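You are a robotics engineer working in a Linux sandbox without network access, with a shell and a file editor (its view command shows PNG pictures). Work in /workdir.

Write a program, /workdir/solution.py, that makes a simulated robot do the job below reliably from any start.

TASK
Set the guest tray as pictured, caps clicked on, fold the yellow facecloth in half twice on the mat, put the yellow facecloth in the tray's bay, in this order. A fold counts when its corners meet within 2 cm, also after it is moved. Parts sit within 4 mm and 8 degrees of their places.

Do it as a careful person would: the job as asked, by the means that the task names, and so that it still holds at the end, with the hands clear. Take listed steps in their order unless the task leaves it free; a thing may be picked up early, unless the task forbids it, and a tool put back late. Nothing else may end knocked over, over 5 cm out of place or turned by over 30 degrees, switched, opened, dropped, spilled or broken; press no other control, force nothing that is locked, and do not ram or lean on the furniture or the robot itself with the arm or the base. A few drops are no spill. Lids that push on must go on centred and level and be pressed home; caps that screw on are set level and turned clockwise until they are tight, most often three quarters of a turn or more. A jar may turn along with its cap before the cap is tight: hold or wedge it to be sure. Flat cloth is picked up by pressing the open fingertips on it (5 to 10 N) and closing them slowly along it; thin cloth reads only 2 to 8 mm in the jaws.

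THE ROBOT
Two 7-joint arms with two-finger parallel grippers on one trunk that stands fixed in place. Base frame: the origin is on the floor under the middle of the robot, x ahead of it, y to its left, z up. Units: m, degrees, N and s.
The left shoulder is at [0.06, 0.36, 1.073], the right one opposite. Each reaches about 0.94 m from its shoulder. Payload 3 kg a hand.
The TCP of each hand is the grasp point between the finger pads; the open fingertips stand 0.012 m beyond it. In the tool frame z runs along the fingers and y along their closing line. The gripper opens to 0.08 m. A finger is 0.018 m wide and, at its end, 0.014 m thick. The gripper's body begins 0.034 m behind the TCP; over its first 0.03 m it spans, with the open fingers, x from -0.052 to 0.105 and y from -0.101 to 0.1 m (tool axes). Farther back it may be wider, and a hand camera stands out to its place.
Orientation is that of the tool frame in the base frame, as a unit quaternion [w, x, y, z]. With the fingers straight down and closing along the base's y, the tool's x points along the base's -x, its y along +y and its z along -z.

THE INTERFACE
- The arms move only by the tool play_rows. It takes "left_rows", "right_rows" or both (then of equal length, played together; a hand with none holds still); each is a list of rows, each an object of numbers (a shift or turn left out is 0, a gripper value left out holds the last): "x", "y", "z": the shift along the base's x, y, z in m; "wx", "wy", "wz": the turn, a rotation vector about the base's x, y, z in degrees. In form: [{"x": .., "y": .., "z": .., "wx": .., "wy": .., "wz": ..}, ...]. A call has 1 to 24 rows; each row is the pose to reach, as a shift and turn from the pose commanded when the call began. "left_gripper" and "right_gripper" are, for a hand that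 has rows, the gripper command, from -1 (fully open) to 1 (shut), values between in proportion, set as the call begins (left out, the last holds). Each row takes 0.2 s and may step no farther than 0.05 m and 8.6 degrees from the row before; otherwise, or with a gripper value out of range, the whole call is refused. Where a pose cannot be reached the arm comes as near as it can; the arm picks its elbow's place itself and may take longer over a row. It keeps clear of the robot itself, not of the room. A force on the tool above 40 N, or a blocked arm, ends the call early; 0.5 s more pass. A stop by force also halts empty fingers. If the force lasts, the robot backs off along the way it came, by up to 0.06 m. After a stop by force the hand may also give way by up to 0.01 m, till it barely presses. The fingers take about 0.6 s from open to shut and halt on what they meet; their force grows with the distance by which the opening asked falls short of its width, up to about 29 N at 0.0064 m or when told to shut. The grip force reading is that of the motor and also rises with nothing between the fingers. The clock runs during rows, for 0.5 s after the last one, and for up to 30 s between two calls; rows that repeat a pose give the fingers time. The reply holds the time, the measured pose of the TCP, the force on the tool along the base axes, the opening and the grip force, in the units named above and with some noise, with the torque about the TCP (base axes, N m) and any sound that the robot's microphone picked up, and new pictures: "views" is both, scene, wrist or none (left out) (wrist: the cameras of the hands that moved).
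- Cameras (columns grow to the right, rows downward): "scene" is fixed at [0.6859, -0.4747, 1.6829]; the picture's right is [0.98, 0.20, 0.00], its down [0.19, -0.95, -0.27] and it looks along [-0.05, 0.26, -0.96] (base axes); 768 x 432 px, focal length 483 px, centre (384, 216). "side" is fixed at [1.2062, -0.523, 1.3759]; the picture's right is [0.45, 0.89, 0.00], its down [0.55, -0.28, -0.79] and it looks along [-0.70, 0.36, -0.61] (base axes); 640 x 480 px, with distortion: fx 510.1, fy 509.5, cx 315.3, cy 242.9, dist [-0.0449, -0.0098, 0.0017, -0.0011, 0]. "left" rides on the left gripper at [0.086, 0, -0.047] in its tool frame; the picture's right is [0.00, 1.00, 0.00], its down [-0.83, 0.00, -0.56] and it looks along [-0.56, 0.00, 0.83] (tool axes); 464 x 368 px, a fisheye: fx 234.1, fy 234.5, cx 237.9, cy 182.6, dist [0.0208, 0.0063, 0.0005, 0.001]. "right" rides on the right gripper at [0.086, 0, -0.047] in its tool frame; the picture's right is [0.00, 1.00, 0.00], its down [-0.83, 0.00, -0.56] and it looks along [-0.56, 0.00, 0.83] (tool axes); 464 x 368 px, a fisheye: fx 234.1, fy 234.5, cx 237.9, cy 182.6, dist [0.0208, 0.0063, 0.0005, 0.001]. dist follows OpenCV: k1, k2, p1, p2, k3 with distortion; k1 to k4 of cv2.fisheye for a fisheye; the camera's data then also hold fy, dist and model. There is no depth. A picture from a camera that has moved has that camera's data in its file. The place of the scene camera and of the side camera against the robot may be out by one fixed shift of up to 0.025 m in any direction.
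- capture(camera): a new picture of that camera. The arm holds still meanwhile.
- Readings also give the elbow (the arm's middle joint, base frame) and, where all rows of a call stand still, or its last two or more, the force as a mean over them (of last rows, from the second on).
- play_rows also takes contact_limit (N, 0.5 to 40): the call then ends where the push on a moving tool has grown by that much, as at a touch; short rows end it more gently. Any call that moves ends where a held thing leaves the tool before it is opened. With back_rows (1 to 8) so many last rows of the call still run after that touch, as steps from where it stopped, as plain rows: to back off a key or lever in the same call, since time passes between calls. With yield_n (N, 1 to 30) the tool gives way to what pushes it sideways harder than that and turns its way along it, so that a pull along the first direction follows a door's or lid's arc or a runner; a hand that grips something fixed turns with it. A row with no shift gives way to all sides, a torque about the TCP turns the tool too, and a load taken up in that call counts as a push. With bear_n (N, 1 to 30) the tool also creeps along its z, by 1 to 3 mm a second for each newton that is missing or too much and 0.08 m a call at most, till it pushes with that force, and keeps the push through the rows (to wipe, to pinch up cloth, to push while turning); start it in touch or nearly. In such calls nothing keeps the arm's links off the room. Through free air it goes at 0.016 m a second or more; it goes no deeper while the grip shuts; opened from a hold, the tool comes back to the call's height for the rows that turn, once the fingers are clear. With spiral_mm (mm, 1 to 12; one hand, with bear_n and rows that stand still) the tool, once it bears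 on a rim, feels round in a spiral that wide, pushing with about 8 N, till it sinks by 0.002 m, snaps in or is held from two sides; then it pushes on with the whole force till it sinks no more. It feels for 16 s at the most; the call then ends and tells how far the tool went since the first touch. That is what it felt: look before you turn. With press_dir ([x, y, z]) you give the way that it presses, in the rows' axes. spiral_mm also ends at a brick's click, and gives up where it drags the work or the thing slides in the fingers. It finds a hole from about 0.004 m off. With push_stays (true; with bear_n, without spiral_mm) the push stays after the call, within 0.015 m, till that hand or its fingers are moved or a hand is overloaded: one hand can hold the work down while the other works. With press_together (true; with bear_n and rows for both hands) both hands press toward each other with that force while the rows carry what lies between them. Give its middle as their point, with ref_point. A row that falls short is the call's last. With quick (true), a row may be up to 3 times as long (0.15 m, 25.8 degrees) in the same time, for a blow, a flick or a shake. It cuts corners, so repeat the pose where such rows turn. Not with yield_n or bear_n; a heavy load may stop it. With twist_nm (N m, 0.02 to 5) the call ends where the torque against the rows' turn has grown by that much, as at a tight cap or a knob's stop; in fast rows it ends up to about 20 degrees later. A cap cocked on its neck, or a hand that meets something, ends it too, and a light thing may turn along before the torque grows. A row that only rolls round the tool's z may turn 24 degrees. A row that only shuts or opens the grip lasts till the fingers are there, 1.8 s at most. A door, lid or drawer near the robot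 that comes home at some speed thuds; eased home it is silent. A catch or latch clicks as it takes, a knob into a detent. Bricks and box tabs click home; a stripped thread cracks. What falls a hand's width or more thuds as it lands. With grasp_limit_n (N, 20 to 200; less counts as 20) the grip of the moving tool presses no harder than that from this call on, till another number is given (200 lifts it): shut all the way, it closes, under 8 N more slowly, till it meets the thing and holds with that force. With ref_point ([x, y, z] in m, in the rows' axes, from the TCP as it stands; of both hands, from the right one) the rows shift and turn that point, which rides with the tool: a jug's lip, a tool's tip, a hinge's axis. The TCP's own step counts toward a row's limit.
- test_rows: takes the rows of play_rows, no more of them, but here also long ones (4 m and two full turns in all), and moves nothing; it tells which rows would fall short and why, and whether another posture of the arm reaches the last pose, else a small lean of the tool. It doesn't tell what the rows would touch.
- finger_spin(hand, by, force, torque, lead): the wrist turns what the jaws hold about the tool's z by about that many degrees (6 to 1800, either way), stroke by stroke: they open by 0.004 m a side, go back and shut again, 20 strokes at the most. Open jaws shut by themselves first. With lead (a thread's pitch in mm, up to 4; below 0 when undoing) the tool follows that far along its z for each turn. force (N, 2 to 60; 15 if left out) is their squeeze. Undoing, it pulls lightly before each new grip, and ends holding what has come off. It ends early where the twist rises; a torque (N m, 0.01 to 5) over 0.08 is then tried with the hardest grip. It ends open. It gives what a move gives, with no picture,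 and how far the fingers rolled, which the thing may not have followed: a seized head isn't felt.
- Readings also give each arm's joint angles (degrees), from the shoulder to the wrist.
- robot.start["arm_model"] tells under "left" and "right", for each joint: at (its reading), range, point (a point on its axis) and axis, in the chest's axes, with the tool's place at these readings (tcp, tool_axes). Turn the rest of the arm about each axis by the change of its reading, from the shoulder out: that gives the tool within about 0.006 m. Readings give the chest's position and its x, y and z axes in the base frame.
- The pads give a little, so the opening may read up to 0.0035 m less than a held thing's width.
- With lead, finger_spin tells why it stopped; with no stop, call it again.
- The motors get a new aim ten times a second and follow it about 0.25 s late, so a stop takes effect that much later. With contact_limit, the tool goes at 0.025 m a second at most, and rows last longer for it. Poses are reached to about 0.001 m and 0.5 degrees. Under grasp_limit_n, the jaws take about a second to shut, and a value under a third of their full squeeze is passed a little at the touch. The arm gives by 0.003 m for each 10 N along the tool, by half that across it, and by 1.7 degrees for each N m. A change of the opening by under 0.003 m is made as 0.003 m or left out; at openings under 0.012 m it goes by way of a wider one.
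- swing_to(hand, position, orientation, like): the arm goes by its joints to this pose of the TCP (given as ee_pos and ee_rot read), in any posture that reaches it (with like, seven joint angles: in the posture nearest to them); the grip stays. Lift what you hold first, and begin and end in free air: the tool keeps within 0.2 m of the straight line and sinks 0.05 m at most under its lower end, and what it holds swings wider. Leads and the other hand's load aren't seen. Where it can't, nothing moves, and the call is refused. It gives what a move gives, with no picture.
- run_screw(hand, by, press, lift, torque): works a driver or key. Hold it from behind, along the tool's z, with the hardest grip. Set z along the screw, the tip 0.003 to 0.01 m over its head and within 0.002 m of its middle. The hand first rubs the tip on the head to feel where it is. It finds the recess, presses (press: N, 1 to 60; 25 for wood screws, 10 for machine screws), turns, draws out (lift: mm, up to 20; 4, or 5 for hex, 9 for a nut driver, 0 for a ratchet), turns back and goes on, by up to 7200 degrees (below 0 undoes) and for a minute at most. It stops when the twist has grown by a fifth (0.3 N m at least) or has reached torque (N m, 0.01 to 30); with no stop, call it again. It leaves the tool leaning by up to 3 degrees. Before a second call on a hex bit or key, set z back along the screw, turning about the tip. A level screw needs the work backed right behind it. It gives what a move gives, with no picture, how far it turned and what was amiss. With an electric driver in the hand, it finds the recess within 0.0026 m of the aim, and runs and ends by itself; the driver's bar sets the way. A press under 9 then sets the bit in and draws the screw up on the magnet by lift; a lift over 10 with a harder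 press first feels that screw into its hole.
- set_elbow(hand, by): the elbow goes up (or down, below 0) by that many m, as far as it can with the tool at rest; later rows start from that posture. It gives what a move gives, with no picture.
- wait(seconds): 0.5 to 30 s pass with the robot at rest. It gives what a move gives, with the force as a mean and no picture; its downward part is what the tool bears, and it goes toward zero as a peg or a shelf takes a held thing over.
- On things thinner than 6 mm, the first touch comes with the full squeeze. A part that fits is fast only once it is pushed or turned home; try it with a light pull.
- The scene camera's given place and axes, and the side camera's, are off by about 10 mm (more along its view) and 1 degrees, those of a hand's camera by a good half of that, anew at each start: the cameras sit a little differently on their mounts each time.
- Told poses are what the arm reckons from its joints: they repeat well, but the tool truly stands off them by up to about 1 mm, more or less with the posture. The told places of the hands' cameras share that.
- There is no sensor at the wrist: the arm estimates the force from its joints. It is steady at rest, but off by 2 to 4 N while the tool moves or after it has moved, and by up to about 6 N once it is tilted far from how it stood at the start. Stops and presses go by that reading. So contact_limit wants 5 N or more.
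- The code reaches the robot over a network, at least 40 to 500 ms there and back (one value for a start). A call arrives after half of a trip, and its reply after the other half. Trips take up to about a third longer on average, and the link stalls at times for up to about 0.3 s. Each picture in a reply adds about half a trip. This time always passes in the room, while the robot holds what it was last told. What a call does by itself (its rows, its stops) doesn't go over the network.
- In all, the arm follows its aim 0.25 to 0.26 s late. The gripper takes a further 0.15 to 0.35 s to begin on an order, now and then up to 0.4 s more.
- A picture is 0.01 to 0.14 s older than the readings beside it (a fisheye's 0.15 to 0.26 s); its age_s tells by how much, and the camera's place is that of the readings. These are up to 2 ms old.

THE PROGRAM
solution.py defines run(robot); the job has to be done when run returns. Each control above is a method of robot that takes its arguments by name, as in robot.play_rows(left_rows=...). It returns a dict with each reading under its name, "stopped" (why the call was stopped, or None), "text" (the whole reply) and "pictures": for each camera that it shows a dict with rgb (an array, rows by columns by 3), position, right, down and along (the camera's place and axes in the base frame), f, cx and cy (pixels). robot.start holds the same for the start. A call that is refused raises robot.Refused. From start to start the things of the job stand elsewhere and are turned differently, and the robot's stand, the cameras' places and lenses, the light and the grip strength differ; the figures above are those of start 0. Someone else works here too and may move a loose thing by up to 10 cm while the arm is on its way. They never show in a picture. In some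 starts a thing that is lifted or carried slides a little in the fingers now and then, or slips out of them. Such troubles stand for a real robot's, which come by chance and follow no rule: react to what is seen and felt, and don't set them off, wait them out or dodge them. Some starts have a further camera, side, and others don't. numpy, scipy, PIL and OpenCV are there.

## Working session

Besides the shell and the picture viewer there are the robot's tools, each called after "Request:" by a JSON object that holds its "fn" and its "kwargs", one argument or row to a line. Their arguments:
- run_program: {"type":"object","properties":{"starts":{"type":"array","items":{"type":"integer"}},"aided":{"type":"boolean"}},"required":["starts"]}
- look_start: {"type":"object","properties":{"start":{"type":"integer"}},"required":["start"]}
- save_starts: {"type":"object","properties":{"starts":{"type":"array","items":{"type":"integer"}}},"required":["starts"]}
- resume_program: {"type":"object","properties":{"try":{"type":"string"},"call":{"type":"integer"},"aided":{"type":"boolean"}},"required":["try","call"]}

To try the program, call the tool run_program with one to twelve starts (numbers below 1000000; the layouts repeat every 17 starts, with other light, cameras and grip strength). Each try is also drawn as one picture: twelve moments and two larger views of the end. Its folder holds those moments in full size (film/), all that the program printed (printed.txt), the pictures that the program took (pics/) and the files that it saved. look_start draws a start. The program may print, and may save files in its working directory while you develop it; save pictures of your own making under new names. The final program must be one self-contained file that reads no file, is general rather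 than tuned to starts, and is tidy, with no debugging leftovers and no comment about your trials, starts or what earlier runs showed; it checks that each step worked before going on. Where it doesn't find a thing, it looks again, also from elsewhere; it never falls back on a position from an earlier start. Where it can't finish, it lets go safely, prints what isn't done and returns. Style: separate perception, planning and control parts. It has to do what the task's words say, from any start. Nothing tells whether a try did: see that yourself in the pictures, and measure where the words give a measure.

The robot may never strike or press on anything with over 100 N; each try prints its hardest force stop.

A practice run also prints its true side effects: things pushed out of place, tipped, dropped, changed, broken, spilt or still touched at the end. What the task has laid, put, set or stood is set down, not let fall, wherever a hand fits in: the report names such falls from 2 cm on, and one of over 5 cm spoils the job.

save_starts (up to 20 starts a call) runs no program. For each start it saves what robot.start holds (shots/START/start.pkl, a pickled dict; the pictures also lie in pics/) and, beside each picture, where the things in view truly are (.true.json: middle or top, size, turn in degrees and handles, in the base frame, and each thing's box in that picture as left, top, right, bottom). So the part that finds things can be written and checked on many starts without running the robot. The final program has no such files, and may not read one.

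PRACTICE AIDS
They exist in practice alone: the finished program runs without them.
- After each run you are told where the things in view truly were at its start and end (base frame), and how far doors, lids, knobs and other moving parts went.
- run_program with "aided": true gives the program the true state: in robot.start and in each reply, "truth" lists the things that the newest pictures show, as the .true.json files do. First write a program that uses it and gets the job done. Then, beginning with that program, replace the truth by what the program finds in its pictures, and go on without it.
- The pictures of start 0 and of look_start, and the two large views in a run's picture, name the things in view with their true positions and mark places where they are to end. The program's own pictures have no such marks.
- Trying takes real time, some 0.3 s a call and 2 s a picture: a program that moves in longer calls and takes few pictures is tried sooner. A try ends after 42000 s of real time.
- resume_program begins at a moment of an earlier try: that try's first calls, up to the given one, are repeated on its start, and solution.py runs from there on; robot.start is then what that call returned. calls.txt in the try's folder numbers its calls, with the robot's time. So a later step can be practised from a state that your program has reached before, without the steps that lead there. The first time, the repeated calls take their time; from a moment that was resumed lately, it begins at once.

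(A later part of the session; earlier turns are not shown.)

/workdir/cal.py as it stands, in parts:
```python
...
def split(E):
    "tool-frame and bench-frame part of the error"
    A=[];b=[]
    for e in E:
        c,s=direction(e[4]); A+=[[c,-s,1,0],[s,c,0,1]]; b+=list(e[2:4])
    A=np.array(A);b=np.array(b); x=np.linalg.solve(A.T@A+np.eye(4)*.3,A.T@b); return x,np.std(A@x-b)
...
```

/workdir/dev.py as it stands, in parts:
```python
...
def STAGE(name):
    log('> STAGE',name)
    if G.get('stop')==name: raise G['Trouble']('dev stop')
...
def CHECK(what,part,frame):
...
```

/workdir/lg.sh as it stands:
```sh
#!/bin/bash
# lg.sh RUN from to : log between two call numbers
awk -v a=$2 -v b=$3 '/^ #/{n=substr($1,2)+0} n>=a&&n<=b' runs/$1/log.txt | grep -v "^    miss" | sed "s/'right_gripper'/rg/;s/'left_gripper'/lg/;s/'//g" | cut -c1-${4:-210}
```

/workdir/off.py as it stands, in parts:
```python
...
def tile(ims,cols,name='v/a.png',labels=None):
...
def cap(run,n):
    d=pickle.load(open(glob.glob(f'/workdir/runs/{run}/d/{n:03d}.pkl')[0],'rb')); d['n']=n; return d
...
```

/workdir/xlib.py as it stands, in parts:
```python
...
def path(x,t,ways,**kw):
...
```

Request:
{"fn": "run_program", "kwargs": {
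  "starts": [17,18,19,20,21,5,6,24,25,9,10,30],
  "aided": true
}}

```text
start 17: the program ran to its end; ended at 551 s after 278 calls; force stops 2, the hardest at 40 N; side effects: none; picture: runs/038_start17/film.png
truly, at the start (base frame, m): soap dish middle [0.908, -0.235, 0.749], turned -1.0 degrees; soap rest middle [0.868, -0.304, 0.746], turned 9.0 degrees; guest soap middle [0.785, -0.288, 0.749], turned 75.0 degrees; cotton pot middle [0.824, -0.214, 0.763], turned -2.0 degrees; pot lid middle [0.716, -0.33, 0.749], turned -91.0 degrees; shampoo bottle middle [0.661, -0.209, 0.78], turned 4.0 degrees; lotion bottle middle [0.709, -0.258, 0.78], turned 7.0 degrees; shower gel bottle middle [0.71, -0.208, 0.78], turned 11.0 degrees; bath oil bottle middle [0.597, -0.219, 0.78], turned -13.0 degrees; bottle cap middle [0.565, -0.337, 0.748], turned 169.0 degrees; bottle cap middle [0.66, -0.311, 0.748], turned 43.0 degrees; bottle cap middle [0.614, -0.274, 0.748], turned -103.0 degrees; bottle cap middle [0.665, -0.265, 0.748], turned 0.0 degrees; yellow facecloth middle [0.431, -0.164, 0.771], its own corners [[0.386, -0.255, 0.753], [0.436, -0.189, 0.746], [0.484, -0.079, 0.812], [0.371, -0.232, 0.766]], 22% lying open; mat top [0.415, -0.164, 0.743], turned 0.0 degrees; tray's bay top [0.685, -0.084, 0.748], turned 0.0 degrees
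truly, at the end (base frame, m): soap dish middle [0.815, -0.126, 0.757], turned 0.0 degrees; soap rest middle [0.814, -0.127, 0.758], turned -180.0 degrees; guest soap middle [0.814, -0.125, 0.773], turned 180.0 degrees; cotton pot middle [0.898, -0.126, 0.771], turned 58.0 degrees; pot lid middle [0.897, -0.126, 0.796], turned -46.0 degrees; shampoo bottle middle [0.791, -0.035, 0.788], turned 82.0 degrees; lotion bottle middle [0.833, -0.036, 0.788], turned -54.0 degrees; shower gel bottle middle [0.873, -0.035, 0.788], turned -52.0 degrees; bath oil bottle middle [0.914, -0.035, 0.788], turned -74.0 degrees; bottle cap middle [0.791, -0.035, 0.825], turned 155.0 degrees; bottle cap middle [0.833, -0.036, 0.825], turned -47.0 degrees; bottle cap middle [0.873, -0.035, 0.825], turned -138.0 degrees; bottle cap middle [0.914, -0.035, 0.825], turned -30.0 degrees; yellow facecloth middle [0.385, -0.269, 0.769], its own corners [[0.294, -0.305, 0.76], [0.371, -0.275, 0.746], [0.489, -0.335, 0.748], [0.304, -0.258, 0.749]], 25% lying open; mat top [0.415, -0.164, 0.743], turned 0.0 degrees; tray's bay top [0.682, -0.085, 0.748], turned 0.0 degrees
Stopped: dev stop.
Not done: fold the facecloth and put it in the bay.

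start 18: the program ran to its end; ended at 765 s after 335 calls; force stops 0; side effects: none; picture: runs/038_start18/film.png
truly, at the start (base frame, m): soap dish middle [0.916, -0.172, 0.749], turned -9.0 degrees; soap rest middle [0.934, -0.256, 0.746], turned -64.0 degrees; guest soap middle [0.855, -0.261, 0.749], turned 109.0 degrees; cotton pot middle [0.837, -0.192, 0.763], turned 2.0 degrees; pot lid middle [0.76, -0.238, 0.749], turned 2.0 degrees; shampoo bottle middle [0.662, -0.165, 0.78], turned 179.0 degrees; lotion bottle middle [0.717, -0.167, 0.78], turned 4.0 degrees; shower gel bottle middle [0.766, -0.16, 0.78], turned -1.0 degrees; bath oil bottle middle [0.61, -0.183, 0.78], turned -10.0 degrees; bottle cap middle [0.611, -0.236, 0.748], turned -6.0 degrees; bottle cap middle [0.612, -0.289, 0.748], turned 44.0 degrees; bottle cap middle [0.661, -0.263, 0.748], turned 104.0 degrees; bottle cap middle [0.676, -0.216, 0.748], turned -1.0 degrees; yellow facecloth middle [0.384, -0.094, 0.77], its own corners [[0.31, -0.173, 0.752], [0.38, -0.127, 0.746], [0.474, -0.008, 0.764], [0.31, -0.131, 0.767]], 23% lying open; mat top [0.415, -0.114, 0.743], turned 0.0 degrees; tray's bay top [0.685, -0.034, 0.748], turned 0.0 degrees
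truly, at the end (base frame, m): soap dish middle [0.815, -0.072, 0.757], turned 1.0 degrees; soap rest middle [0.815, -0.071, 0.758], turned 1.0 degrees; guest soap middle [0.816, -0.074, 0.773], turned -179.0 degrees; cotton pot middle [0.9, -0.071, 0.771], turned 32.0 degrees; pot lid middle [0.9, -0.072, 0.796], turned 34.0 degrees; shampoo bottle middle [0.791, 0.017, 0.788], turned -134.0 degrees; lotion bottle middle [0.832, 0.017, 0.788], turned -41.0 degrees; shower gel bottle middle [0.873, 0.019, 0.788], turned -61.0 degrees; bath oil bottle middle [0.913, 0.019, 0.788], turned -69.0 degrees; bottle cap middle [0.791, 0.017, 0.825], turned -77.0 degrees; bottle cap middle [0.832, 0.017, 0.825], turned 29.0 degrees; bottle cap middle [0.873, 0.019, 0.825], turned 75.0 degrees; bottle cap middle [0.913, 0.019, 0.825], turned -30.0 degrees; yellow facecloth middle [0.385, -0.21, 0.764], its own corners [[0.301, -0.262, 0.746], [0.38, -0.212, 0.746], [0.488, -0.152, 0.748], [0.324, -0.188, 0.75]], 31% lying open; mat top [0.415, -0.114, 0.743], turned 0.0 degrees; tray's bay top [0.682, -0.034, 0.748], turned 1.0 degrees
Stopped: dev stop.
Not done: fold the facecloth and put it in the bay.

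start 19: the program ran to its end; ended at 642 s after 292 calls; force stops 1, the hardest at 40 N; side effects: none; picture: runs/038_start19/film.png
truly, at the start (base frame, m): soap dish middle [0.933, -0.212, 0.749], turned 1.0 degrees; soap rest middle [0.923, -0.331, 0.746], turned 133.0 degrees; guest soap middle [0.846, -0.291, 0.749], turned 87.0 degrees; cotton pot middle [0.83, -0.217, 0.763], turned -48.0 degrees; pot lid middle [0.756, -0.333, 0.749], turned 65.0 degrees; shampoo bottle middle [0.698, -0.212, 0.78], turned -1.0 degrees; lotion bottle middle [0.731, -0.265, 0.78], turned 115.0 degrees; shower gel bottle middle [0.746, -0.214, 0.78], turned -3.0 degrees; bath oil bottle middle [0.61, -0.211, 0.78], turned 8.0 degrees; bottle cap middle [0.602, -0.348, 0.748], turned 26.0 degrees; bottle cap middle [0.696, -0.342, 0.748], turned -13.0 degrees; bottle cap middle [0.63, -0.276, 0.748], turned 36.0 degrees; bottle cap middle [0.682, -0.286, 0.748], turned 125.0 degrees; yellow facecloth middle [0.457, -0.126, 0.766], its own corners [[0.394, -0.201, 0.753], [0.457, -0.144, 0.746], [0.599, -0.134, 0.766], [0.376, -0.173, 0.761]], 31% lying open; mat top [0.415, -0.164, 0.743], turned 0.0 degrees; tray's bay top [0.685, -0.084, 0.748], turned 0.0 degrees
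truly, at the end (base frame, m): soap dish middle [0.816, -0.124, 0.757], turned 0.0 degrees; soap rest middle [0.816, -0.124, 0.758], turned 180.0 degrees; guest soap middle [0.814, -0.124, 0.773], turned -180.0 degrees; cotton pot middle [0.899, -0.124, 0.771], turned -16.0 degrees; pot lid middle [0.899, -0.124, 0.796], turned 110.0 degrees; shampoo bottle middle [0.791, -0.034, 0.788], turned 89.0 degrees; lotion bottle middle [0.832, -0.034, 0.788], turned 56.0 degrees; shower gel bottle middle [0.873, -0.034, 0.788], turned -62.0 degrees; bath oil bottle middle [0.914, -0.033, 0.788], turned -53.0 degrees; bottle cap middle [0.791, -0.034, 0.825], turned 30.0 degrees; bottle cap middle [0.832, -0.034, 0.825], turned -27.0 degrees; bottle cap middle [0.873, -0.034, 0.825], turned 41.0 degrees; bottle cap middle [0.914, -0.033, 0.825], turned 109.0 degrees; yellow facecloth middle [0.376, -0.258, 0.768], its own corners [[0.351, -0.295, 0.746], [0.372, -0.284, 0.745], [0.491, -0.304, 0.774], [0.3, -0.269, 0.746]], 24% lying open; mat top [0.415, -0.164, 0.743], turned 0.0 degrees; tray's bay top [0.682, -0.085, 0.748], turned 0.0 degrees
Stopped: dev stop.
Not done: fold the facecloth and put it in the bay.

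start 20: the program ran to its end; ended at 677 s after 326 calls; force stops 1, the hardest at 40 N; side effects: none; picture: runs/038_start20/film.png
truly, at the start (base frame, m): soap dish middle [0.785, -0.522, 0.749], turned -44.0 degrees; soap rest middle [0.737, -0.594, 0.746], turned -69.0 degrees; guest soap middle [0.668, -0.521, 0.749], turned -111.0 degrees; cotton pot middle [0.701, -0.444, 0.763], turned -42.0 degrees; pot lid middle [0.615, -0.469, 0.749], turned -46.0 degrees; shampoo bottle middle [0.57, -0.332, 0.78], turned -26.0 degrees; lotion bottle middle [0.578, -0.514, 0.78], turned 15.0 degrees; shower gel bottle middle [0.625, -0.381, 0.78], turned 12.0 degrees; bath oil bottle middle [0.543, -0.278, 0.78], turned 112.0 degrees; bottle cap middle [0.546, -0.464, 0.748], turned 38.0 degrees; bottle cap middle [0.556, -0.409, 0.748], turned 10.0 degrees; bottle cap middle [0.523, -0.371, 0.748], turned 15.0 degrees; bottle cap middle [0.453, -0.363, 0.748], turned -175.0 degrees; yellow facecloth middle [0.491, -0.085, 0.767], its own corners [[0.397, -0.123, 0.752], [0.478, -0.105, 0.746], [0.609, -0.163, 0.757], [0.404, -0.081, 0.766]], 29% lying open; mat top [0.46, -0.126, 0.743], turned -45.0 degrees; tray's bay top [0.708, -0.26, 0.748], turned -45.0 degrees
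truly, at the end (base frame, m): soap dish middle [0.77, -0.383, 0.757], turned -45.0 degrees; soap rest middle [0.77, -0.384, 0.758], turned -46.0 degrees; guest soap middle [0.769, -0.384, 0.773], turned -46.0 degrees; cotton pot middle [0.828, -0.442, 0.771], turned -31.0 degrees; pot lid middle [0.828, -0.443, 0.796], turned -19.0 degrees; shampoo bottle middle [0.816, -0.531, 0.755], turned 127.0 degrees; lotion bottle middle [0.846, -0.331, 0.788], turned 63.0 degrees; shower gel bottle middle [0.875, -0.36, 0.788], turned 100.0 degrees; bath oil bottle middle [0.902, -0.389, 0.788], turned -171.0 degrees; bottle cap middle [0.546, -0.464, 0.748], turned 38.0 degrees; bottle cap middle [0.846, -0.331, 0.825], turned 11.0 degrees; bottle cap middle [0.875, -0.36, 0.825], turned 73.0 degrees; bottle cap middle [0.902, -0.389, 0.825], turned -118.0 degrees; yellow facecloth middle [0.412, -0.207, 0.761], its own corners [[0.378, -0.134, 0.746], [0.391, -0.255, 0.746], [0.384, -0.307, 0.743], [0.344, -0.15, 0.755]], 30% lying open; mat top [0.46, -0.126, 0.743], turned -45.0 degrees; tray's bay top [0.704, -0.259, 0.748], turned -45.0 degrees
Stopped: dev stop.
Not done: put the teal bottle in its place; put the teal cap in its place; fold the facecloth and put it in the bay.

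start 21: the program ran to its end; ended at 1689 s after 646 calls; force stops 0; side effects: none; picture: runs/038_start21/film.png
truly, at the start (base frame, m): soap dish middle [0.915, -0.174, 0.749], turned 0.0 degrees; soap rest middle [0.908, -0.259, 0.746], turned 119.0 degrees; guest soap middle [0.837, -0.248, 0.749], turned 80.0 degrees; cotton pot middle [0.768, -0.168, 0.763], turned 1.0 degrees; pot lid middle [0.737, -0.237, 0.749], turned 9.0 degrees; shampoo bottle middle [0.645, -0.156, 0.78], turned 2.0 degrees; lotion bottle middle [0.572, -0.298, 0.78], turned 113.0 degrees; shower gel bottle middle [0.604, -0.216, 0.78], turned -120.0 degrees; bath oil bottle middle [0.582, -0.156, 0.78], turned -2.0 degrees; bottle cap middle [0.698, -0.166, 0.748], turned 46.0 degrees; bottle cap middle [0.668, -0.249, 0.748], turned -61.0 degrees; bottle cap middle [0.757, -0.306, 0.748], turned 89.0 degrees; bottle cap middle [0.713, -0.296, 0.748], turned 23.0 degrees; yellow facecloth middle [0.404, -0.079, 0.766], its own corners [[0.369, -0.172, 0.752], [0.412, -0.103, 0.746], [0.541, -0.04, 0.76], [0.342, -0.142, 0.765]], 29% lying open; mat top [0.415, -0.114, 0.743], turned 0.0 degrees; tray's bay top [0.685, -0.034, 0.748], turned 0.0 degrees
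truly, at the end (base frame, m): soap dish middle [0.894, -0.079, 0.769], turned -21.0 degrees; soap rest middle [0.908, -0.259, 0.746], turned 119.0 degrees; guest soap middle [0.837, -0.248, 0.749], turned 80.0 degrees; cotton pot middle [0.963, -0.068, 0.763], turned -14.0 degrees; pot lid middle [0.737, -0.237, 0.749], turned 9.0 degrees; shampoo bottle middle [0.792, 0.016, 0.788], turned 50.0 degrees; lotion bottle middle [0.833, 0.017, 0.788], turned 69.0 degrees; shower gel bottle middle [0.873, 0.016, 0.788], turned 180.0 degrees; bath oil bottle middle [0.914, 0.017, 0.788], turned -59.0 degrees; bottle cap middle [0.792, 0.016, 0.825], turned 31.0 degrees; bottle cap middle [0.833, 0.017, 0.825], turned 45.0 degrees; bottle cap middle [0.873, 0.016, 0.825], turned -15.0 degrees; bottle cap middle [0.914, 0.017, 0.825], turned 14.0 degrees; yellow facecloth middle [0.391, -0.245, 0.759], its own corners [[0.318, -0.161, 0.746], [0.397, -0.261, 0.746], [0.498, -0.332, 0.752], [0.337, -0.242, 0.758]], 31% lying open; mat top [0.415, -0.114, 0.743], turned 0.0 degrees; tray's bay top [0.683, -0.035, 0.748], turned 1.0 degrees
Stopped: dev stop.
Not done: put the soap dish in its place; put the soap rest in its place; put the soap in its place; put the cotton pot in its place; put the pot lid in its place; fold the facecloth and put it in the bay.

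start 5: the program ran to its end; ended at 769 s after 329 calls; force stops 1, the hardest at 40 N; side effects: none; picture: runs/038_start5/film.png
truly, at the start (base frame, m): soap dish middle [0.928, -0.237, 0.749], turned -3.0 degrees; soap rest middle [0.92, -0.325, 0.746], turned 112.0 degrees; guest soap middle [0.816, -0.331, 0.749], turned -179.0 degrees; cotton pot middle [0.828, -0.22, 0.763], turned 13.0 degrees; pot lid middle [0.749, -0.285, 0.749], turned -1.0 degrees; shampoo bottle middle [0.607, -0.262, 0.78], turned 10.0 degrees; lotion bottle middle [0.689, -0.276, 0.78], turned -13.0 degrees; shower gel bottle middle [0.701, -0.213, 0.78], turned -26.0 degrees; bath oil bottle middle [0.61, -0.33, 0.78], turned -73.0 degrees; bottle cap middle [0.736, -0.353, 0.748], turned -131.0 degrees; bottle cap middle [0.667, -0.353, 0.748], turned 30.0 degrees; bottle cap middle [0.626, -0.204, 0.748], turned 24.0 degrees; bottle cap middle [0.816, -0.281, 0.748], turned -102.0 degrees; yellow facecloth middle [0.401, -0.178, 0.767], its own corners [[0.374, -0.273, 0.752], [0.408, -0.199, 0.746], [0.527, -0.147, 0.783], [0.346, -0.246, 0.758]], 28% lying open; mat top [0.415, -0.164, 0.743], turned 0.0 degrees; tray's bay top [0.685, -0.084, 0.748], turned 0.0 degrees
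truly, at the end (base frame, m): soap dish middle [0.816, -0.124, 0.757], turned 0.0 degrees; soap rest middle [0.816, -0.124, 0.758], turned -180.0 degrees; guest soap middle [0.818, -0.123, 0.773], turned 180.0 degrees; cotton pot middle [0.9, -0.124, 0.771], turned 44.0 degrees; pot lid middle [0.899, -0.124, 0.796], turned 34.0 degrees; shampoo bottle middle [0.791, -0.035, 0.788], turned 41.0 degrees; lotion bottle middle [0.832, -0.035, 0.788], turned -73.0 degrees; shower gel bottle middle [0.873, -0.034, 0.788], turned -83.0 degrees; bath oil bottle middle [0.914, -0.034, 0.788], turned -119.0 degrees; bottle cap middle [0.791, -0.035, 0.825], turned -145.0 degrees; bottle cap middle [0.832, -0.035, 0.825], turned 16.0 degrees; bottle cap middle [0.873, -0.034, 0.825], turned -21.0 degrees; bottle cap middle [0.914, -0.034, 0.825], turned -133.0 degrees; yellow facecloth middle [0.379, -0.269, 0.768], its own corners [[0.294, -0.316, 0.758], [0.387, -0.291, 0.746], [0.488, -0.33, 0.786], [0.296, -0.257, 0.756]], 27% lying open; mat top [0.415, -0.164, 0.743], turned 0.0 degrees; tray's bay top [0.682, -0.085, 0.748], turned 0.0 degrees
Stopped: dev stop.
Not done: put the soap in its place; fold the facecloth and put it in the bay.

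start 6: the program ran to its end; ended at 503 s after 260 calls; force stops 0; side effects: none; picture: runs/038_start6/film.png
truly, at the start (base frame, m): soap dish middle [0.778, -0.537, 0.749], turned -50.0 degrees; soap rest middle [0.718, -0.573, 0.746], turned -50.0 degrees; guest soap middle [0.639, -0.544, 0.749], turned -153.0 degrees; cotton pot middle [0.639, -0.454, 0.763], turned -47.0 degrees; pot lid middle [0.578, -0.481, 0.749], turned -44.0 degrees; shampoo bottle middle [0.569, -0.298, 0.78], turned -43.0 degrees; lotion bottle middle [0.495, -0.389, 0.78], turned 110.0 degrees; shower gel bottle middle [0.717, -0.461, 0.78], turned 113.0 degrees; bath oil bottle middle [0.611, -0.343, 0.78], turned -127.0 degrees; bottle cap middle [0.412, -0.349, 0.748], turned -36.0 degrees; bottle cap middle [0.555, -0.433, 0.748], turned 37.0 degrees; bottle cap middle [0.544, -0.349, 0.748], turned -26.0 degrees; bottle cap middle [0.673, -0.413, 0.748], turned 31.0 degrees; yellow facecloth middle [0.51, -0.127, 0.768], its own corners [[0.41, -0.138, 0.753], [0.494, -0.141, 0.746], [0.622, -0.227, 0.767], [0.418, -0.107, 0.77]], 30% lying open; mat top [0.46, -0.126, 0.743], turned -45.0 degrees; tray's bay top [0.708, -0.26, 0.748], turned -45.0 degrees
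truly, at the end (base frame, m): soap dish middle [0.772, -0.38, 0.757], turned -45.0 degrees; soap rest middle [0.773, -0.381, 0.758], turned -45.0 degrees; guest soap middle [0.772, -0.378, 0.773], turned -45.0 degrees; cotton pot middle [0.83, -0.438, 0.771], turned -32.0 degrees; pot lid middle [0.83, -0.438, 0.796], turned -17.0 degrees; shampoo bottle middle [0.818, -0.298, 0.788], turned -56.0 degrees; lotion bottle middle [0.847, -0.327, 0.788], turned -160.0 degrees; shower gel bottle middle [0.876, -0.355, 0.788], turned -143.0 degrees; bath oil bottle middle [0.905, -0.383, 0.788], turned -36.0 degrees; bottle cap middle [0.818, -0.298, 0.825], turned 27.0 degrees; bottle cap middle [0.847, -0.327, 0.825], turned 173.0 degrees; bottle cap middle [0.876, -0.355, 0.825], turned 30.0 degrees; bottle cap middle [0.905, -0.383, 0.825], turned 107.0 degrees; yellow facecloth middle [0.368, -0.174, 0.768], its own corners [[0.316, -0.166, 0.746], [0.361, -0.184, 0.746], [0.429, -0.295, 0.755], [0.314, -0.117, 0.753]], 24% lying open; mat top [0.46, -0.126, 0.743], turned -45.0 degrees; tray's bay top [0.705, -0.258, 0.748], turned -44.0 degrees
Stopped: dev stop.
Not done: fold the facecloth and put it in the bay.

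start 24: the program ran to its end; ended at 568 s after 291 calls; force stops 0; side effects: none; picture: runs/038_start24/film.png
truly, at the start (base frame, m): soap dish middle [0.927, -0.186, 0.749], turned 8.0 degrees; soap rest middle [0.918, -0.256, 0.746], turned -8.0 degrees; guest soap middle [0.831, -0.278, 0.749], turned 89.0 degrees; cotton pot middle [0.83, -0.194, 0.763], turned -12.0 degrees; pot lid middle [0.742, -0.232, 0.749], turned -174.0 degrees; shampoo bottle middle [0.645, -0.166, 0.78], turned 20.0 degrees; lotion bottle middle [0.734, -0.159, 0.78], turned 1.0 degrees; shower gel bottle middle [0.913, -0.318, 0.78], turned 134.0 degrees; bath oil bottle middle [0.587, -0.2, 0.78], turned -5.0 degrees; bottle cap middle [0.637, -0.233, 0.748], turned 42.0 degrees; bottle cap middle [0.742, -0.301, 0.748], turned 41.0 degrees; bottle cap middle [0.556, -0.288, 0.748], turned -52.0 degrees; bottle cap middle [0.686, -0.263, 0.748], turned 98.0 degrees; yellow facecloth middle [0.416, -0.127, 0.766], its own corners [[0.391, -0.224, 0.754], [0.424, -0.148, 0.746], [0.547, -0.079, 0.774], [0.363, -0.201, 0.757]], 30% lying open; mat top [0.415, -0.114, 0.743], turned 0.0 degrees; tray's bay top [0.685, -0.034, 0.748], turned 0.0 degrees
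truly, at the end (base frame, m): soap dish middle [0.816, -0.074, 0.757], turned -180.0 degrees; soap rest middle [0.817, -0.074, 0.758], turned 0.0 degrees; guest soap middle [0.818, -0.074, 0.773], turned 179.0 degrees; cotton pot middle [0.899, -0.073, 0.771], turned 15.0 degrees; pot lid middle [0.899, -0.073, 0.796], turned -145.0 degrees; shampoo bottle middle [0.792, 0.017, 0.788], turned 50.0 degrees; lotion bottle middle [0.832, 0.016, 0.788], turned -62.0 degrees; shower gel bottle middle [0.873, 0.017, 0.788], turned 42.0 degrees; bath oil bottle middle [0.914, 0.018, 0.788], turned -63.0 degrees; bottle cap middle [0.792, 0.017, 0.825], turned 56.0 degrees; bottle cap middle [0.832, 0.016, 0.825], turned 20.0 degrees; bottle cap middle [0.873, 0.017, 0.825], turned -80.0 degrees; bottle cap middle [0.914, 0.018, 0.825], turned 68.0 degrees; yellow facecloth middle [0.377, -0.218, 0.769], its own corners [[0.353, -0.268, 0.746], [0.392, -0.249, 0.75], [0.479, -0.282, 0.765], [0.302, -0.227, 0.746]], 23% lying open; mat top [0.415, -0.114, 0.743], turned 0.0 degrees; tray's bay top [0.683, -0.034, 0.748], turned 0.0 degrees
Stopped: dev stop.
Not done: fold the facecloth and put it in the bay.

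start 25: the program ran to its end; ended at 643 s after 290 calls; force stops 0; side effects: none; picture: runs/038_start25/film.png
truly, at the start (base frame, m): soap dish middle [0.907, -0.134, 0.749], turned -1.0 degrees; soap rest middle [0.908, -0.224, 0.746], turned -84.0 degrees; guest soap middle [0.831, -0.225, 0.749], turned 119.0 degrees; cotton pot middle [0.804, -0.12, 0.763], turned 24.0 degrees; pot lid middle [0.732, -0.173, 0.749], turned 171.0 degrees; shampoo bottle middle [0.645, -0.113, 0.78], turned 8.0 degrees; lotion bottle middle [0.742, -0.108, 0.78], turned 13.0 degrees; shower gel bottle middle [0.741, -0.242, 0.78], turned -7.0 degrees; bath oil bottle middle [0.595, -0.103, 0.78], turned 1.0 degrees; bottle cap middle [0.583, -0.243, 0.748], turned 132.0 degrees; bottle cap middle [0.668, -0.178, 0.748], turned -15.0 degrees; bottle cap middle [0.584, -0.17, 0.748], turned 151.0 degrees; bottle cap middle [0.67, -0.232, 0.748], turned -81.0 degrees; yellow facecloth middle [0.386, -0.041, 0.765], its own corners [[0.3, -0.092, 0.752], [0.378, -0.061, 0.746], [0.521, -0.095, 0.764], [0.295, -0.06, 0.759]], 31% lying open; mat top [0.415, -0.064, 0.743], turned 0.0 degrees; tray's bay top [0.685, 0.016, 0.748], turned 0.0 degrees
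truly, at the end (base frame, m): soap dish middle [0.817, -0.023, 0.757], turned 1.0 degrees; soap rest middle [0.818, -0.024, 0.758], turned 1.0 degrees; guest soap middle [0.816, -0.025, 0.773], turned -180.0 degrees; cotton pot middle [0.899, -0.023, 0.771], turned 39.0 degrees; pot lid middle [0.899, -0.024, 0.796], turned -159.0 degrees; shampoo bottle middle [0.791, 0.065, 0.788], turned 67.0 degrees; lotion bottle middle [0.832, 0.066, 0.788], turned -16.0 degrees; shower gel bottle middle [0.873, 0.066, 0.788], turned -67.0 degrees; bath oil bottle middle [0.913, 0.068, 0.788], turned -75.0 degrees; bottle cap middle [0.791, 0.065, 0.825], turned -138.0 degrees; bottle cap middle [0.832, 0.066, 0.825], turned -29.0 degrees; bottle cap middle [0.873, 0.066, 0.825], turned 124.0 degrees; bottle cap middle [0.913, 0.068, 0.825], turned -113.0 degrees; yellow facecloth middle [0.375, -0.163, 0.766], its own corners [[0.29, -0.205, 0.759], [0.373, -0.189, 0.746], [0.491, -0.209, 0.746], [0.29, -0.164, 0.748]], 25% lying open; mat top [0.415, -0.064, 0.743], turned 0.0 degrees; tray's bay top [0.682, 0.015, 0.748], turned 0.0 degrees
Stopped: dev stop.
Not done: fold the facecloth and put it in the bay.

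start 9: the program ran to its end; ended at 527 s after 271 calls; force stops 0; side effects: none; picture: runs/038_start9/film.png
truly, at the start (base frame, m): soap dish middle [0.819, -0.462, 0.749], turned -41.0 degrees; soap rest middle [0.785, -0.536, 0.746], turned -25.0 degrees; guest soap middle [0.726, -0.433, 0.749], turned 52.0 degrees; cotton pot middle [0.785, -0.378, 0.763], turned -48.0 degrees; pot lid middle [0.67, -0.383, 0.749], turned -51.0 degrees; shampoo bottle middle [0.653, -0.245, 0.78], turned -59.0 degrees; lotion bottle middle [0.612, -0.344, 0.78], turned -114.0 degrees; shower gel bottle middle [0.699, -0.278, 0.78], turned -42.0 degrees; bath oil bottle middle [0.658, -0.312, 0.78], turned -54.0 degrees; bottle cap middle [0.58, -0.289, 0.748], turned -26.0 degrees; bottle cap middle [0.523, -0.321, 0.748], turned -112.0 degrees; bottle cap middle [0.562, -0.364, 0.748], turned -154.0 degrees; bottle cap middle [0.683, -0.472, 0.748], turned 129.0 degrees; yellow facecloth middle [0.478, -0.055, 0.765], its own corners [[0.387, -0.092, 0.755], [0.467, -0.075, 0.746], [0.606, -0.125, 0.758], [0.385, -0.063, 0.759]], 32% lying open; mat top [0.531, -0.056, 0.743], turned -45.0 degrees; tray's bay top [0.778, -0.19, 0.748], turned -45.0 degrees
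truly, at the end (base frame, m): soap dish middle [0.841, -0.312, 0.757], turned -45.0 degrees; soap rest middle [0.841, -0.313, 0.758], turned -45.0 degrees; guest soap middle [0.843, -0.31, 0.773], turned 134.0 degrees; cotton pot middle [0.9, -0.37, 0.771], turned -51.0 degrees; pot lid middle [0.9, -0.37, 0.796], turned -39.0 degrees; shampoo bottle middle [0.888, -0.23, 0.788], turned -88.0 degrees; lotion bottle middle [0.916, -0.259, 0.788], turned -27.0 degrees; shower gel bottle middle [0.946, -0.288, 0.788], turned 49.0 degrees; bath oil bottle middle [0.973, -0.317, 0.788], turned 35.0 degrees; bottle cap middle [0.888, -0.23, 0.825], turned 22.0 degrees; bottle cap middle [0.916, -0.259, 0.825], turned -87.0 degrees; bottle cap middle [0.946, -0.288, 0.825], turned -91.0 degrees; bottle cap middle [0.973, -0.317, 0.825], turned -154.0 degrees; yellow facecloth middle [0.442, -0.094, 0.769], its own corners [[0.365, -0.092, 0.748], [0.42, -0.109, 0.746], [0.534, -0.165, 0.746], [0.373, -0.046, 0.746]], 22% lying open; mat top [0.531, -0.056, 0.743], turned -45.0 degrees; tray's bay top [0.776, -0.188, 0.748], turned -45.0 degrees
Stopped: dev stop.
Not done: fold the facecloth and put it in the bay.

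start 10: the program ran to its end; ended at 699 s after 345 calls; force stops 0; side effects: none; picture: runs/038_start10/film.png
truly, at the start (base frame, m): soap dish middle [0.785, -0.54, 0.749], turned -28.0 degrees; soap rest middle [0.709, -0.569, 0.746], turned -51.0 degrees; guest soap middle [0.65, -0.53, 0.749], turned 49.0 degrees; cotton pot middle [0.708, -0.468, 0.763], turned -50.0 degrees; pot lid middle [0.607, -0.436, 0.749], turned -140.0 degrees; shampoo bottle middle [0.671, -0.412, 0.78], turned -172.0 degrees; lotion bottle middle [0.589, -0.36, 0.78], turned 161.0 degrees; shower gel bottle middle [0.526, -0.41, 0.78], turned 56.0 degrees; bath oil bottle middle [0.522, -0.312, 0.78], turned -43.0 degrees; bottle cap middle [0.497, -0.358, 0.748], turned -68.0 degrees; bottle cap middle [0.464, -0.403, 0.748], turned -127.0 degrees; bottle cap middle [0.583, -0.492, 0.748], turned -13.0 degrees; bottle cap middle [0.433, -0.373, 0.748], turned 131.0 degrees; yellow facecloth middle [0.483, -0.068, 0.77], its own corners [[0.386, -0.066, 0.753], [0.464, -0.079, 0.746], [0.552, -0.185, 0.766], [0.406, -0.038, 0.755]], 27% lying open; mat top [0.46, -0.126, 0.743], turned -45.0 degrees; tray's bay top [0.708, -0.26, 0.748], turned -45.0 degrees
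truly, at the end (base frame, m): soap dish middle [0.81, -0.541, 0.749], turned -77.0 degrees; soap rest middle [0.709, -0.569, 0.746], turned -51.0 degrees; guest soap middle [0.65, -0.53, 0.749], turned 49.0 degrees; cotton pot middle [0.833, -0.441, 0.771], turned 54.0 degrees; pot lid middle [0.833, -0.44, 0.796], turned -110.0 degrees; shampoo bottle middle [0.821, -0.302, 0.788], turned -172.0 degrees; lotion bottle middle [0.849, -0.331, 0.788], turned -109.0 degrees; shower gel bottle middle [0.878, -0.359, 0.788], turned 146.0 degrees; bath oil bottle middle [0.907, -0.388, 0.788], turned 46.0 degrees; bottle cap middle [0.821, -0.302, 0.825], turned -8.0 degrees; bottle cap middle [0.849, -0.331, 0.825], turned -23.0 degrees; bottle cap middle [0.878, -0.359, 0.825], turned 61.0 degrees; bottle cap middle [0.907, -0.388, 0.825], turned -171.0 degrees; yellow facecloth middle [0.368, -0.165, 0.767], its own corners [[0.277, -0.118, 0.768], [0.334, -0.192, 0.745], [0.392, -0.29, 0.768], [0.327, -0.095, 0.748]], 26% lying open; mat top [0.46, -0.126, 0.743], turned -45.0 degrees; tray's bay top [0.707, -0.26, 0.748], turned -45.0 degrees
Stopped: dev stop.
Not done: put the soap dish in its place; put the soap rest in its place; put the soap in its place; fold the facecloth and put it in the bay.

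start 30: the program ran to its end; ended at 638 s after 303 calls; force stops 0; side effects: none; picture: runs/038_start30/film.png
truly, at the start (base frame, m): soap dish middle [0.866, -0.468, 0.749], turned -54.0 degrees; soap rest middle [0.823, -0.522, 0.746], turned -49.0 degrees; guest soap middle [0.726, -0.448, 0.749], turned 145.0 degrees; cotton pot middle [0.792, -0.395, 0.763], turned -139.0 degrees; pot lid middle [0.701, -0.333, 0.749], turned 101.0 degrees; shampoo bottle middle [0.646, -0.25, 0.78], turned -51.0 degrees; lotion bottle middle [0.798, -0.616, 0.78], turned 112.0 degrees; shower gel bottle middle [0.571, -0.292, 0.78], turned -10.0 degrees; bath oil bottle middle [0.496, -0.298, 0.78], turned -167.0 degrees; bottle cap middle [0.563, -0.361, 0.748], turned 44.0 degrees; bottle cap middle [0.611, -0.336, 0.748], turned 144.0 degrees; bottle cap middle [0.65, -0.446, 0.748], turned -52.0 degrees; bottle cap middle [0.63, -0.386, 0.748], turned -73.0 degrees; yellow facecloth middle [0.51, -0.086, 0.766], its own corners [[0.41, -0.091, 0.757], [0.492, -0.101, 0.746], [0.613, -0.194, 0.757], [0.423, -0.063, 0.765]], 30% lying open; mat top [0.531, -0.056, 0.743], turned -45.0 degrees; tray's bay top [0.778, -0.19, 0.748], turned -45.0 degrees
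truly, at the end (base frame, m): soap dish middle [0.847, -0.307, 0.757], turned 136.0 degrees; soap rest middle [0.846, -0.308, 0.758], turned 136.0 degrees; guest soap middle [0.845, -0.305, 0.773], turned 136.0 degrees; cotton pot middle [0.907, -0.365, 0.771], turned -138.0 degrees; pot lid middle [0.906, -0.364, 0.796], turned 118.0 degrees; shampoo bottle middle [0.892, -0.225, 0.788], turned -35.0 degrees; lotion bottle middle [0.921, -0.254, 0.788], turned -143.0 degrees; shower gel bottle middle [0.951, -0.283, 0.788], turned 64.0 degrees; bath oil bottle middle [0.98, -0.311, 0.788], turned -89.0 degrees; bottle cap middle [0.892, -0.225, 0.825], turned 105.0 degrees; bottle cap middle [0.921, -0.254, 0.825], turned -175.0 degrees; bottle cap middle [0.951, -0.283, 0.825], turned 36.0 degrees; bottle cap middle [0.98, -0.311, 0.825], turned -11.0 degrees; yellow facecloth middle [0.416, -0.125, 0.765], its own corners [[0.359, -0.069, 0.746], [0.402, -0.135, 0.746], [0.389, -0.251, 0.743], [0.362, -0.075, 0.781]], 25% lying open; mat top [0.531, -0.056, 0.743], turned -45.0 degrees; tray's bay top [0.779, -0.185, 0.748], turned -44.0 degrees
Stopped: dev stop.
Not done: put the soap in its place; fold the facecloth and put it in the bay.
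```

```bash
cd /workdir; cat > ts.py <<'E'
"ts.py RUN[_starts]: tray story per start"
import sys,glob,re,numpy as np
a=sys.argv[1].split('_'); runs=sorted(glob.glob(f'runs/{int(a[0]):03d}_start*'),key=lambda r:int(r.split('start')[1]))
if len(a)>1: runs=[r for r in runs if r.split('start')[1] in a[1].split(',')]
def short(n): w=n.split(); return w[0][0]+w[1][0].upper() if w[-1] in('bottle','cap') else w[-1]
def vec(s): return np.array(s.split(),float)*1000
for r in runs:
    out=[];n=0
    for l in open(r+'/log.txt'):
        if l.startswith('> STAGE'): break
        if m:=re.match(r' #(\d+)',l): n=int(m[1])
        if m:=re.match(r'> move (.*) (True|False)',l): out.append(' '+short(m[1])+('' if m[2]=='True' else '~')+('#%d'%n if len(sys.argv)>2 else ''))
        elif m:=re.match(r'> gap (after (\w)\w+ )?(\S+)',l): 
            if m[2]!='p' or 'push' in l or float(m[3])<-.005: out.append((':' if not m[2] else m[2])+'%d'%round(float(m[3])*1000))
        elif m:=re.match(r'> see_placed (.*) ([\d.]+) \[(.*)\] (\S+)',l):
            e=np.hypot(*vec(m[3]))
            if float(m[2])<.6 or e>2.4 or m[1]=='soap': out.append('(%d%%,%.1f)'%(float(m[2])*100,e))
        elif m:=re.match(r'> tray stays ([\d.]+) \[(.*)\]',l):
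            if float(m[1])<=.35 or np.linalg.norm(vec(m[2]))>=4: out.append('{stay %d%%,%.1f}'%(float(m[1])*100,np.linalg.norm(vec(m[2]))))
        elif (m:=re.match(r'> tray share ([\d.]+)',l)) and float(m[1])<.55: out.append('{tray %d%%}'%(float(m[1])*100))
        elif l.startswith('> dropped'): out.append('[DROP#%d]'%n)
        elif m:=re.match(r'> moved (.*) ([\d.]+) \[',l): out.append('[moved %s#%d]'%(short(m[1]),n))
        elif l.startswith('> M '): out.append('<'+l[4:].strip()+'>')
        elif l.startswith(' REFUSED'): out.append('[REFUSED#%d]'%n)
        elif 'STOP' in l and (m:=re.search(r'(\d+(\.\d+)?) N',l.split('STOP')[1].split('|')[0])) and float(m[1])>30 and 'hardest' not in l.split('STOP')[1].split('|')[0]: out.append('[%sN#%d]'%(m[1],n))
        elif 'STOP' in l and 'held thing' in l: out.append('[lost#%d]'%n)
        elif 'out of reach' in l and 'test' not in l: out.append('[reach#%d]'%n)
    print(r[9:],''.join(out))
E
./py ts.py 38; grep -h sightings runs/038*/log.txt | grep "^>" | cut -c13-
```

```text
start5 [lost#44] tB:0 pB:18s1 cB:18s0 oB:18s1 tC:2 pC:2 cC:2(76%,2.8) oC:2 pot~ dish~ dish:3 rest~ rest:16s10 soap:1(91%,1.7) pot:1 lid:1(27%,1.3)(87%,2.6) soap{tray 54%}
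start6  tB[lost#72][DROP#72] tB:0 pB:0 cB:1 oB:1 tC:2 pC:2(89%,2.8) cC:2(40%,3.6)(76%,2.9) oC:3 dish:2 rest:15s10 soap:5(93%,0.8) pot:1 lid:3(51%,2.0)(95%,1.2)
start9  tB:18s0 pB:1 cB:0 oB:1 tC:2 pC:3 cC:3 oC:2 dish[lost#174][DROP#174] dish[lost#184][DROP#184] dish:2 rest:15s9 soap:1(96%,2.0) pot{stay 30%,2.5}:0 lid:1(37%,1.5)(95%,1.7)
start10  tB:1 pB:1 cB:1 oB:1 tC:2 pC:3(89%,2.6) cC:2(83%,3.0) oC:3 dish[lost#174][DROP#174] pot:10s1 lid:1(53%,1.6) dish~ dish~ dish~ dish~[lost#273][DROP#273] dish~ dish~ dish~ dish~ dish~ dish~
start17  tB:1 pB:1 cB:1 oB:17s2 tC:2 pC:2 cC:2(88%,2.9) oC:3 pot~ dish~ dish:7s2 rest~ rest:15s9 soap:1(100%,0.4) pot:11s1 lid:4(52%,0.5)(96%,0.8)
start18  tB:0 pB:1 cB:1 oB:1 tC:2 pC:2 cC:1(83%,2.8) oC:2 pot~ dish~ dish:2 soap~ rest~ rest[moved rest#235] rest rest[moved rest#244] rest:15s9 soap:1(100%,3.8) soap:0(100%,4.5) soap:0(98%,2.2) pot:0 lid:2(42%,0.2)(100%,2.4)
start19  tB:1 pB:1 cB:1 oB:1 tC:2 pC:2 cC:2 oC:2 pot~ dish~ dish{stay 34%,0.4}:2 rest~ rest:10 soap:0(100%,2.5) soap:0(95%,0.8) pot:10s0 lid:1(36%,1.0)(100%,2.2)
start20  tB[lost#82][DROP#82] pB:18s0 cB:1 oB:1 pC:12s12:2 cC:3(83%,3.3) oC:4 dish{stay 27%,2.7}:6s4 dish{stay 27%,3.0}:3[40N#223]s2 rest~ rest:11 soap:0(93%,2.1) pot:0 lid:1(52%,0.8)
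start21  tB:17s1 pB:17s0 cB{stay 25%,1.1}:1 oB:1 tC:2 pC:2 cC:3(63%,2.6) oC:3 dish~ dish[lost#187][DROP#187] pot:32s31:31s31 pot:32s32:32s17 pot:31s25:32s25 pot:32s31:31s31 pot:32s31:31s31 pot:32s16:17s16 pot:13s13:24s13 pot:32s17:32s17 pot[lost#385][DROP#385] pot:32s31:32s31 pot:32s31:31s31 pot{stay 33%,0.8}:32s32 pot:32s17:31s17 pot:32s16:31s17 pot:32s32:31s31 pot:32s16:31s16 pot:32s17:32s31 pot:31s16:31s31 pot:32s17:32s31 pot:32s17:31s31
start24  tB:0 pB{stay 34%,1.7}:1 cB~ cB:0 oB:1 tC:2 pC:2 cC:3 oC:3 pot~ dish~ dish:3 rest~ rest:10 soap:1(100%,2.4) pot:0 lid:0(49%,0.9)(100%,1.9)
start25  tB:1 pB{stay 27%,1.1}:1 cB{stay 20%,0.9}:1 oB{stay 27%,0.6}:1 tC:2 pC:2 cC:2(58%,1.4) oC:3 pot~ dish~ dish{stay 24%,1.1}:1 rest~ rest:15s9 soap:1(90%,2.2) pot:0 lid:1(46%,0.7)(89%,1.6)
start30  tB:1 pB:1 cB:1 oB:1 tC:2 pC:3 cC:2 oC:3 dish~ dish:3 rest~ rest:10 soap:0(93%,2.2) pot:9s0 lid:1(45%,1.8)(100%,2.5) soap{tray 54%}
[-0.9 -0.7  0.1 -1.8] [ 0.2  0.4 -0.2  0.5]
[-1.4 -0.6 -0.5 -1.6] [ 0.5  0.8 -0.2  1.1]
[-1.  -0.7 -0.4 -1.7] [-0.   1.1 -0.2  0.8]
[-1.4 -0.8 -0.  -2.2] [-0.   0.7 -0.5  0.4]
[ 0.4 -0.3  0.7 -0.3] [ 1.  -0.   0.7  0.4]
[-1.8 -1.7  0.  -2.3] [-0.6  1.4 -0.9  0.7]
[ 0.3 -0.6  1.6 -1.5] [-0.4  1.  -0.5  0.9]
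[-0.6 -0.8  0.3 -1.4] [ 0.4  0.8 -0.1  0.6]
[ 0.1  0.4 -0.3  0.6] [ 0.7 -0.1  0.2  0.3]
[-1.9  1.1 -1.5 -0.6] [ 1.   2.1 -0.5  2. ]
[-0.7  0.3 -0.7 -0.6] [ 1.1 -0.1  0.1  0.7]
[-0.7 -0.4  0.3 -1.5] [-0.  -0.1 -0.5 -1. ]
```

```bash
cd /workdir && f(){ echo "== $1"; ./lg.sh 038_start$1 $(($2-1)) $2 175 | grep "^ #"; }; f 5 44; f 6 72; f 9 174; f 9 184; f 10 174; f 10 273; f 20 82; f 21 187; f 21 385; grep -h "heard" runs/038*/log.txt | grep -v snap | sed 's/.*heard/heard/' | cut -c1-50 | sort | uniq -c; python - <<'E'
import glob,re,numpy as np
for r in sorted(glob.glob('runs/038_start*')):
    L=open(r+'/log.txt').read().split('\n'); out=[]
    for i,l in enumerate(L):
        if m:=re.match(r'> CHECK held (.*) err mm \[(.*?)\] yaw (\S+).*true (\d+)',l):
            e=np.array(m[2].split(),float)
            if abs(e[2])>1.6 or np.hypot(*e[:2])>2.8 or int(m[4])>2: out.append('%s %s t%s'%(m[1],e,m[4]))
    print(r[9:],'; '.join(out)[:400])
E
```

```text
== 5
 #43 n=2 t=89.1  r [0.5999, -0.0855, 0.7753] F[2.2, 0.5, -3.0] w3.9 g40  
 #44 n=17 t=95.8 {contact_limit: 20} r [0.4617, -0.0857, 0.7783] F[-0.1, 2.1, 1.8] w0.0 g28 STOP stopped in row 8 (right hand): the held thing left the tool; the commanded pos
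== 6
 #71 n=1 t=141.3  r [0.5686, -0.3003, 0.795] F[0.5, 0.7, 0.7] w29.7 g27  
 #72 n=9 t=142.8  r [0.5703, -0.2482, 0.8441] F[0.6, -0.4, 0.3] w0.0 g21 STOP stopped in row 4 (right hand): the held thing left the tool; the commanded pose is now the measur
== 9
 #173 n=1 t=340.2  r [0.8181, -0.4604, 0.7646] F[-0.1, -1.6, 0.4] w69.4 g36  
 #174 n=16 t=342.1  r [0.7766, -0.3845, 0.8245] F[-0.4, -2.2, 0.8] w0.0 g26 STOP stopped in row 5 (right hand): the held thing left the tool; the commanded pose is now the mea
== 9
 #183 n=1 t=357.6  r [0.8126, -0.4441, 0.7643] F[-0.6, -1.5, 1.2] w69.4 g36  
 #184 n=15 t=360.2  r [0.7007, -0.2478, 0.8247] F[-0.5, -1.0, 1.0] w0.0 g27 STOP stopped in row 8 (right hand): the held thing left the tool; the commanded pose is now the mea
== 10
 #173 n=1 t=371.3  r [0.7852, -0.5406, 0.7641] F[-0.1, -0.1, -0.9] w69.3 g42  
 #174 n=16 t=373.8  r [0.6885, -0.39, 0.8241] F[0.5, 0.8, 0.2] w0.0 g32 STOP stopped in row 7 (right hand): the held thing left the tool; the commanded pose is now the measure
== 10
 #272 n=1 t=553.2  r [0.7602, -0.4504, 0.7643] F[-1.2, 0.0, -0.6] w69.3 g42  
 #273 n=3 t=554.6  r [0.7598, -0.4506, 0.7866] F[-1.1, -0.1, -0.1] w59.4 g0 STOP stopped in row 3 (right hand): the held thing left the tool; the commanded pose is now the mea
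== 20
 #81 n=1 t=169.1  r [0.5704, -0.3363, 0.7952] F[-0.6, 0.0, 0.0] w29.3 g29  
 #82 n=13 t=170.6  r [0.5707, -0.3247, 0.8923] F[-0.5, 0.4, 0.1] w0.0 g20 STOP stopped in row 4 (right hand): the held thing left the tool; the commanded pose is now the measu
== 21
 #186 n=1 t=423.0  r [0.7346, -0.0517, 0.7646] F[0.7, -0.4, 1.2] w69.4 g32  
 #187 n=17 t=426.2  r [0.5361, -0.0708, 0.8094] F[2.0, 0.0, -0.5] w44.9 g0 STOP stopped in row 13 (right hand): the held thing left the tool; the commanded pose is now the mea
== 21
 #384 n=1 t=976.3  r [0.675, -0.0716, 0.7764] F[-0.1, 0.1, 0.5] w44.0 g32  
 #385 n=8 t=977.7  r [0.6325, -0.0725, 0.8173] F[1.0, -1.0, -0.9] w4.3 g0 STOP stopped in row 4 (right hand): the held thing left the tool; the commanded pose is now the measu
start10 
start17 
start18 
start19 
start20 orange cap [ 1.5 -0.8  2.3] t0; soap dish [ 1.1 -1.1  2.8] t1
start21 cotton pot [-0.3  1.5 -0.8] t3; cotton pot [-0.2  1.9 -4.4] t1; cotton pot [-0.1  3.  -3.9] t1
start24 
start25 
start30 
start5 
start6 soap [ 0.1 -0.2  4.2] t2
start9 
```

```bash
cd /workdir && cat > pic.py <<'E'
"pic.py run_start:n[+k] ... : the k-th capture at or after call n"
from off import *
import os
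ims=[];L=[]
for a in sys.argv[1:]:
    r,n=a.split(':'); r='%03d_start%s'%(int(r.split('_')[0]),r.split('_')[1]); n,*k=n.split('+')
    N=sorted(int(os.path.basename(f)[:-4]) for f in glob.glob(f'runs/{r}/d/*.pkl')); n=[x for x in N if x>=int(n)][int(k[0]) if k else 0]
    ims.append(cap(r,n)['picture']['rgb']); L.append(f'{r} #{n}')
tile(ims,3,labels=L)
E
grep -n "capture right inspect pot lid" runs/038_start17/log.txt runs/038_start9/log.txt | cut -c1-80; ./py pic.py 38_21:187 38_10:174 38_20:82 38_10:273 38_17:258 38_6:72
```

```text
runs/038_start17/log.txt:631: #263 capture right inspect pot lid
runs/038_start9/log.txt:616: #255 capture right inspect pot lid
```

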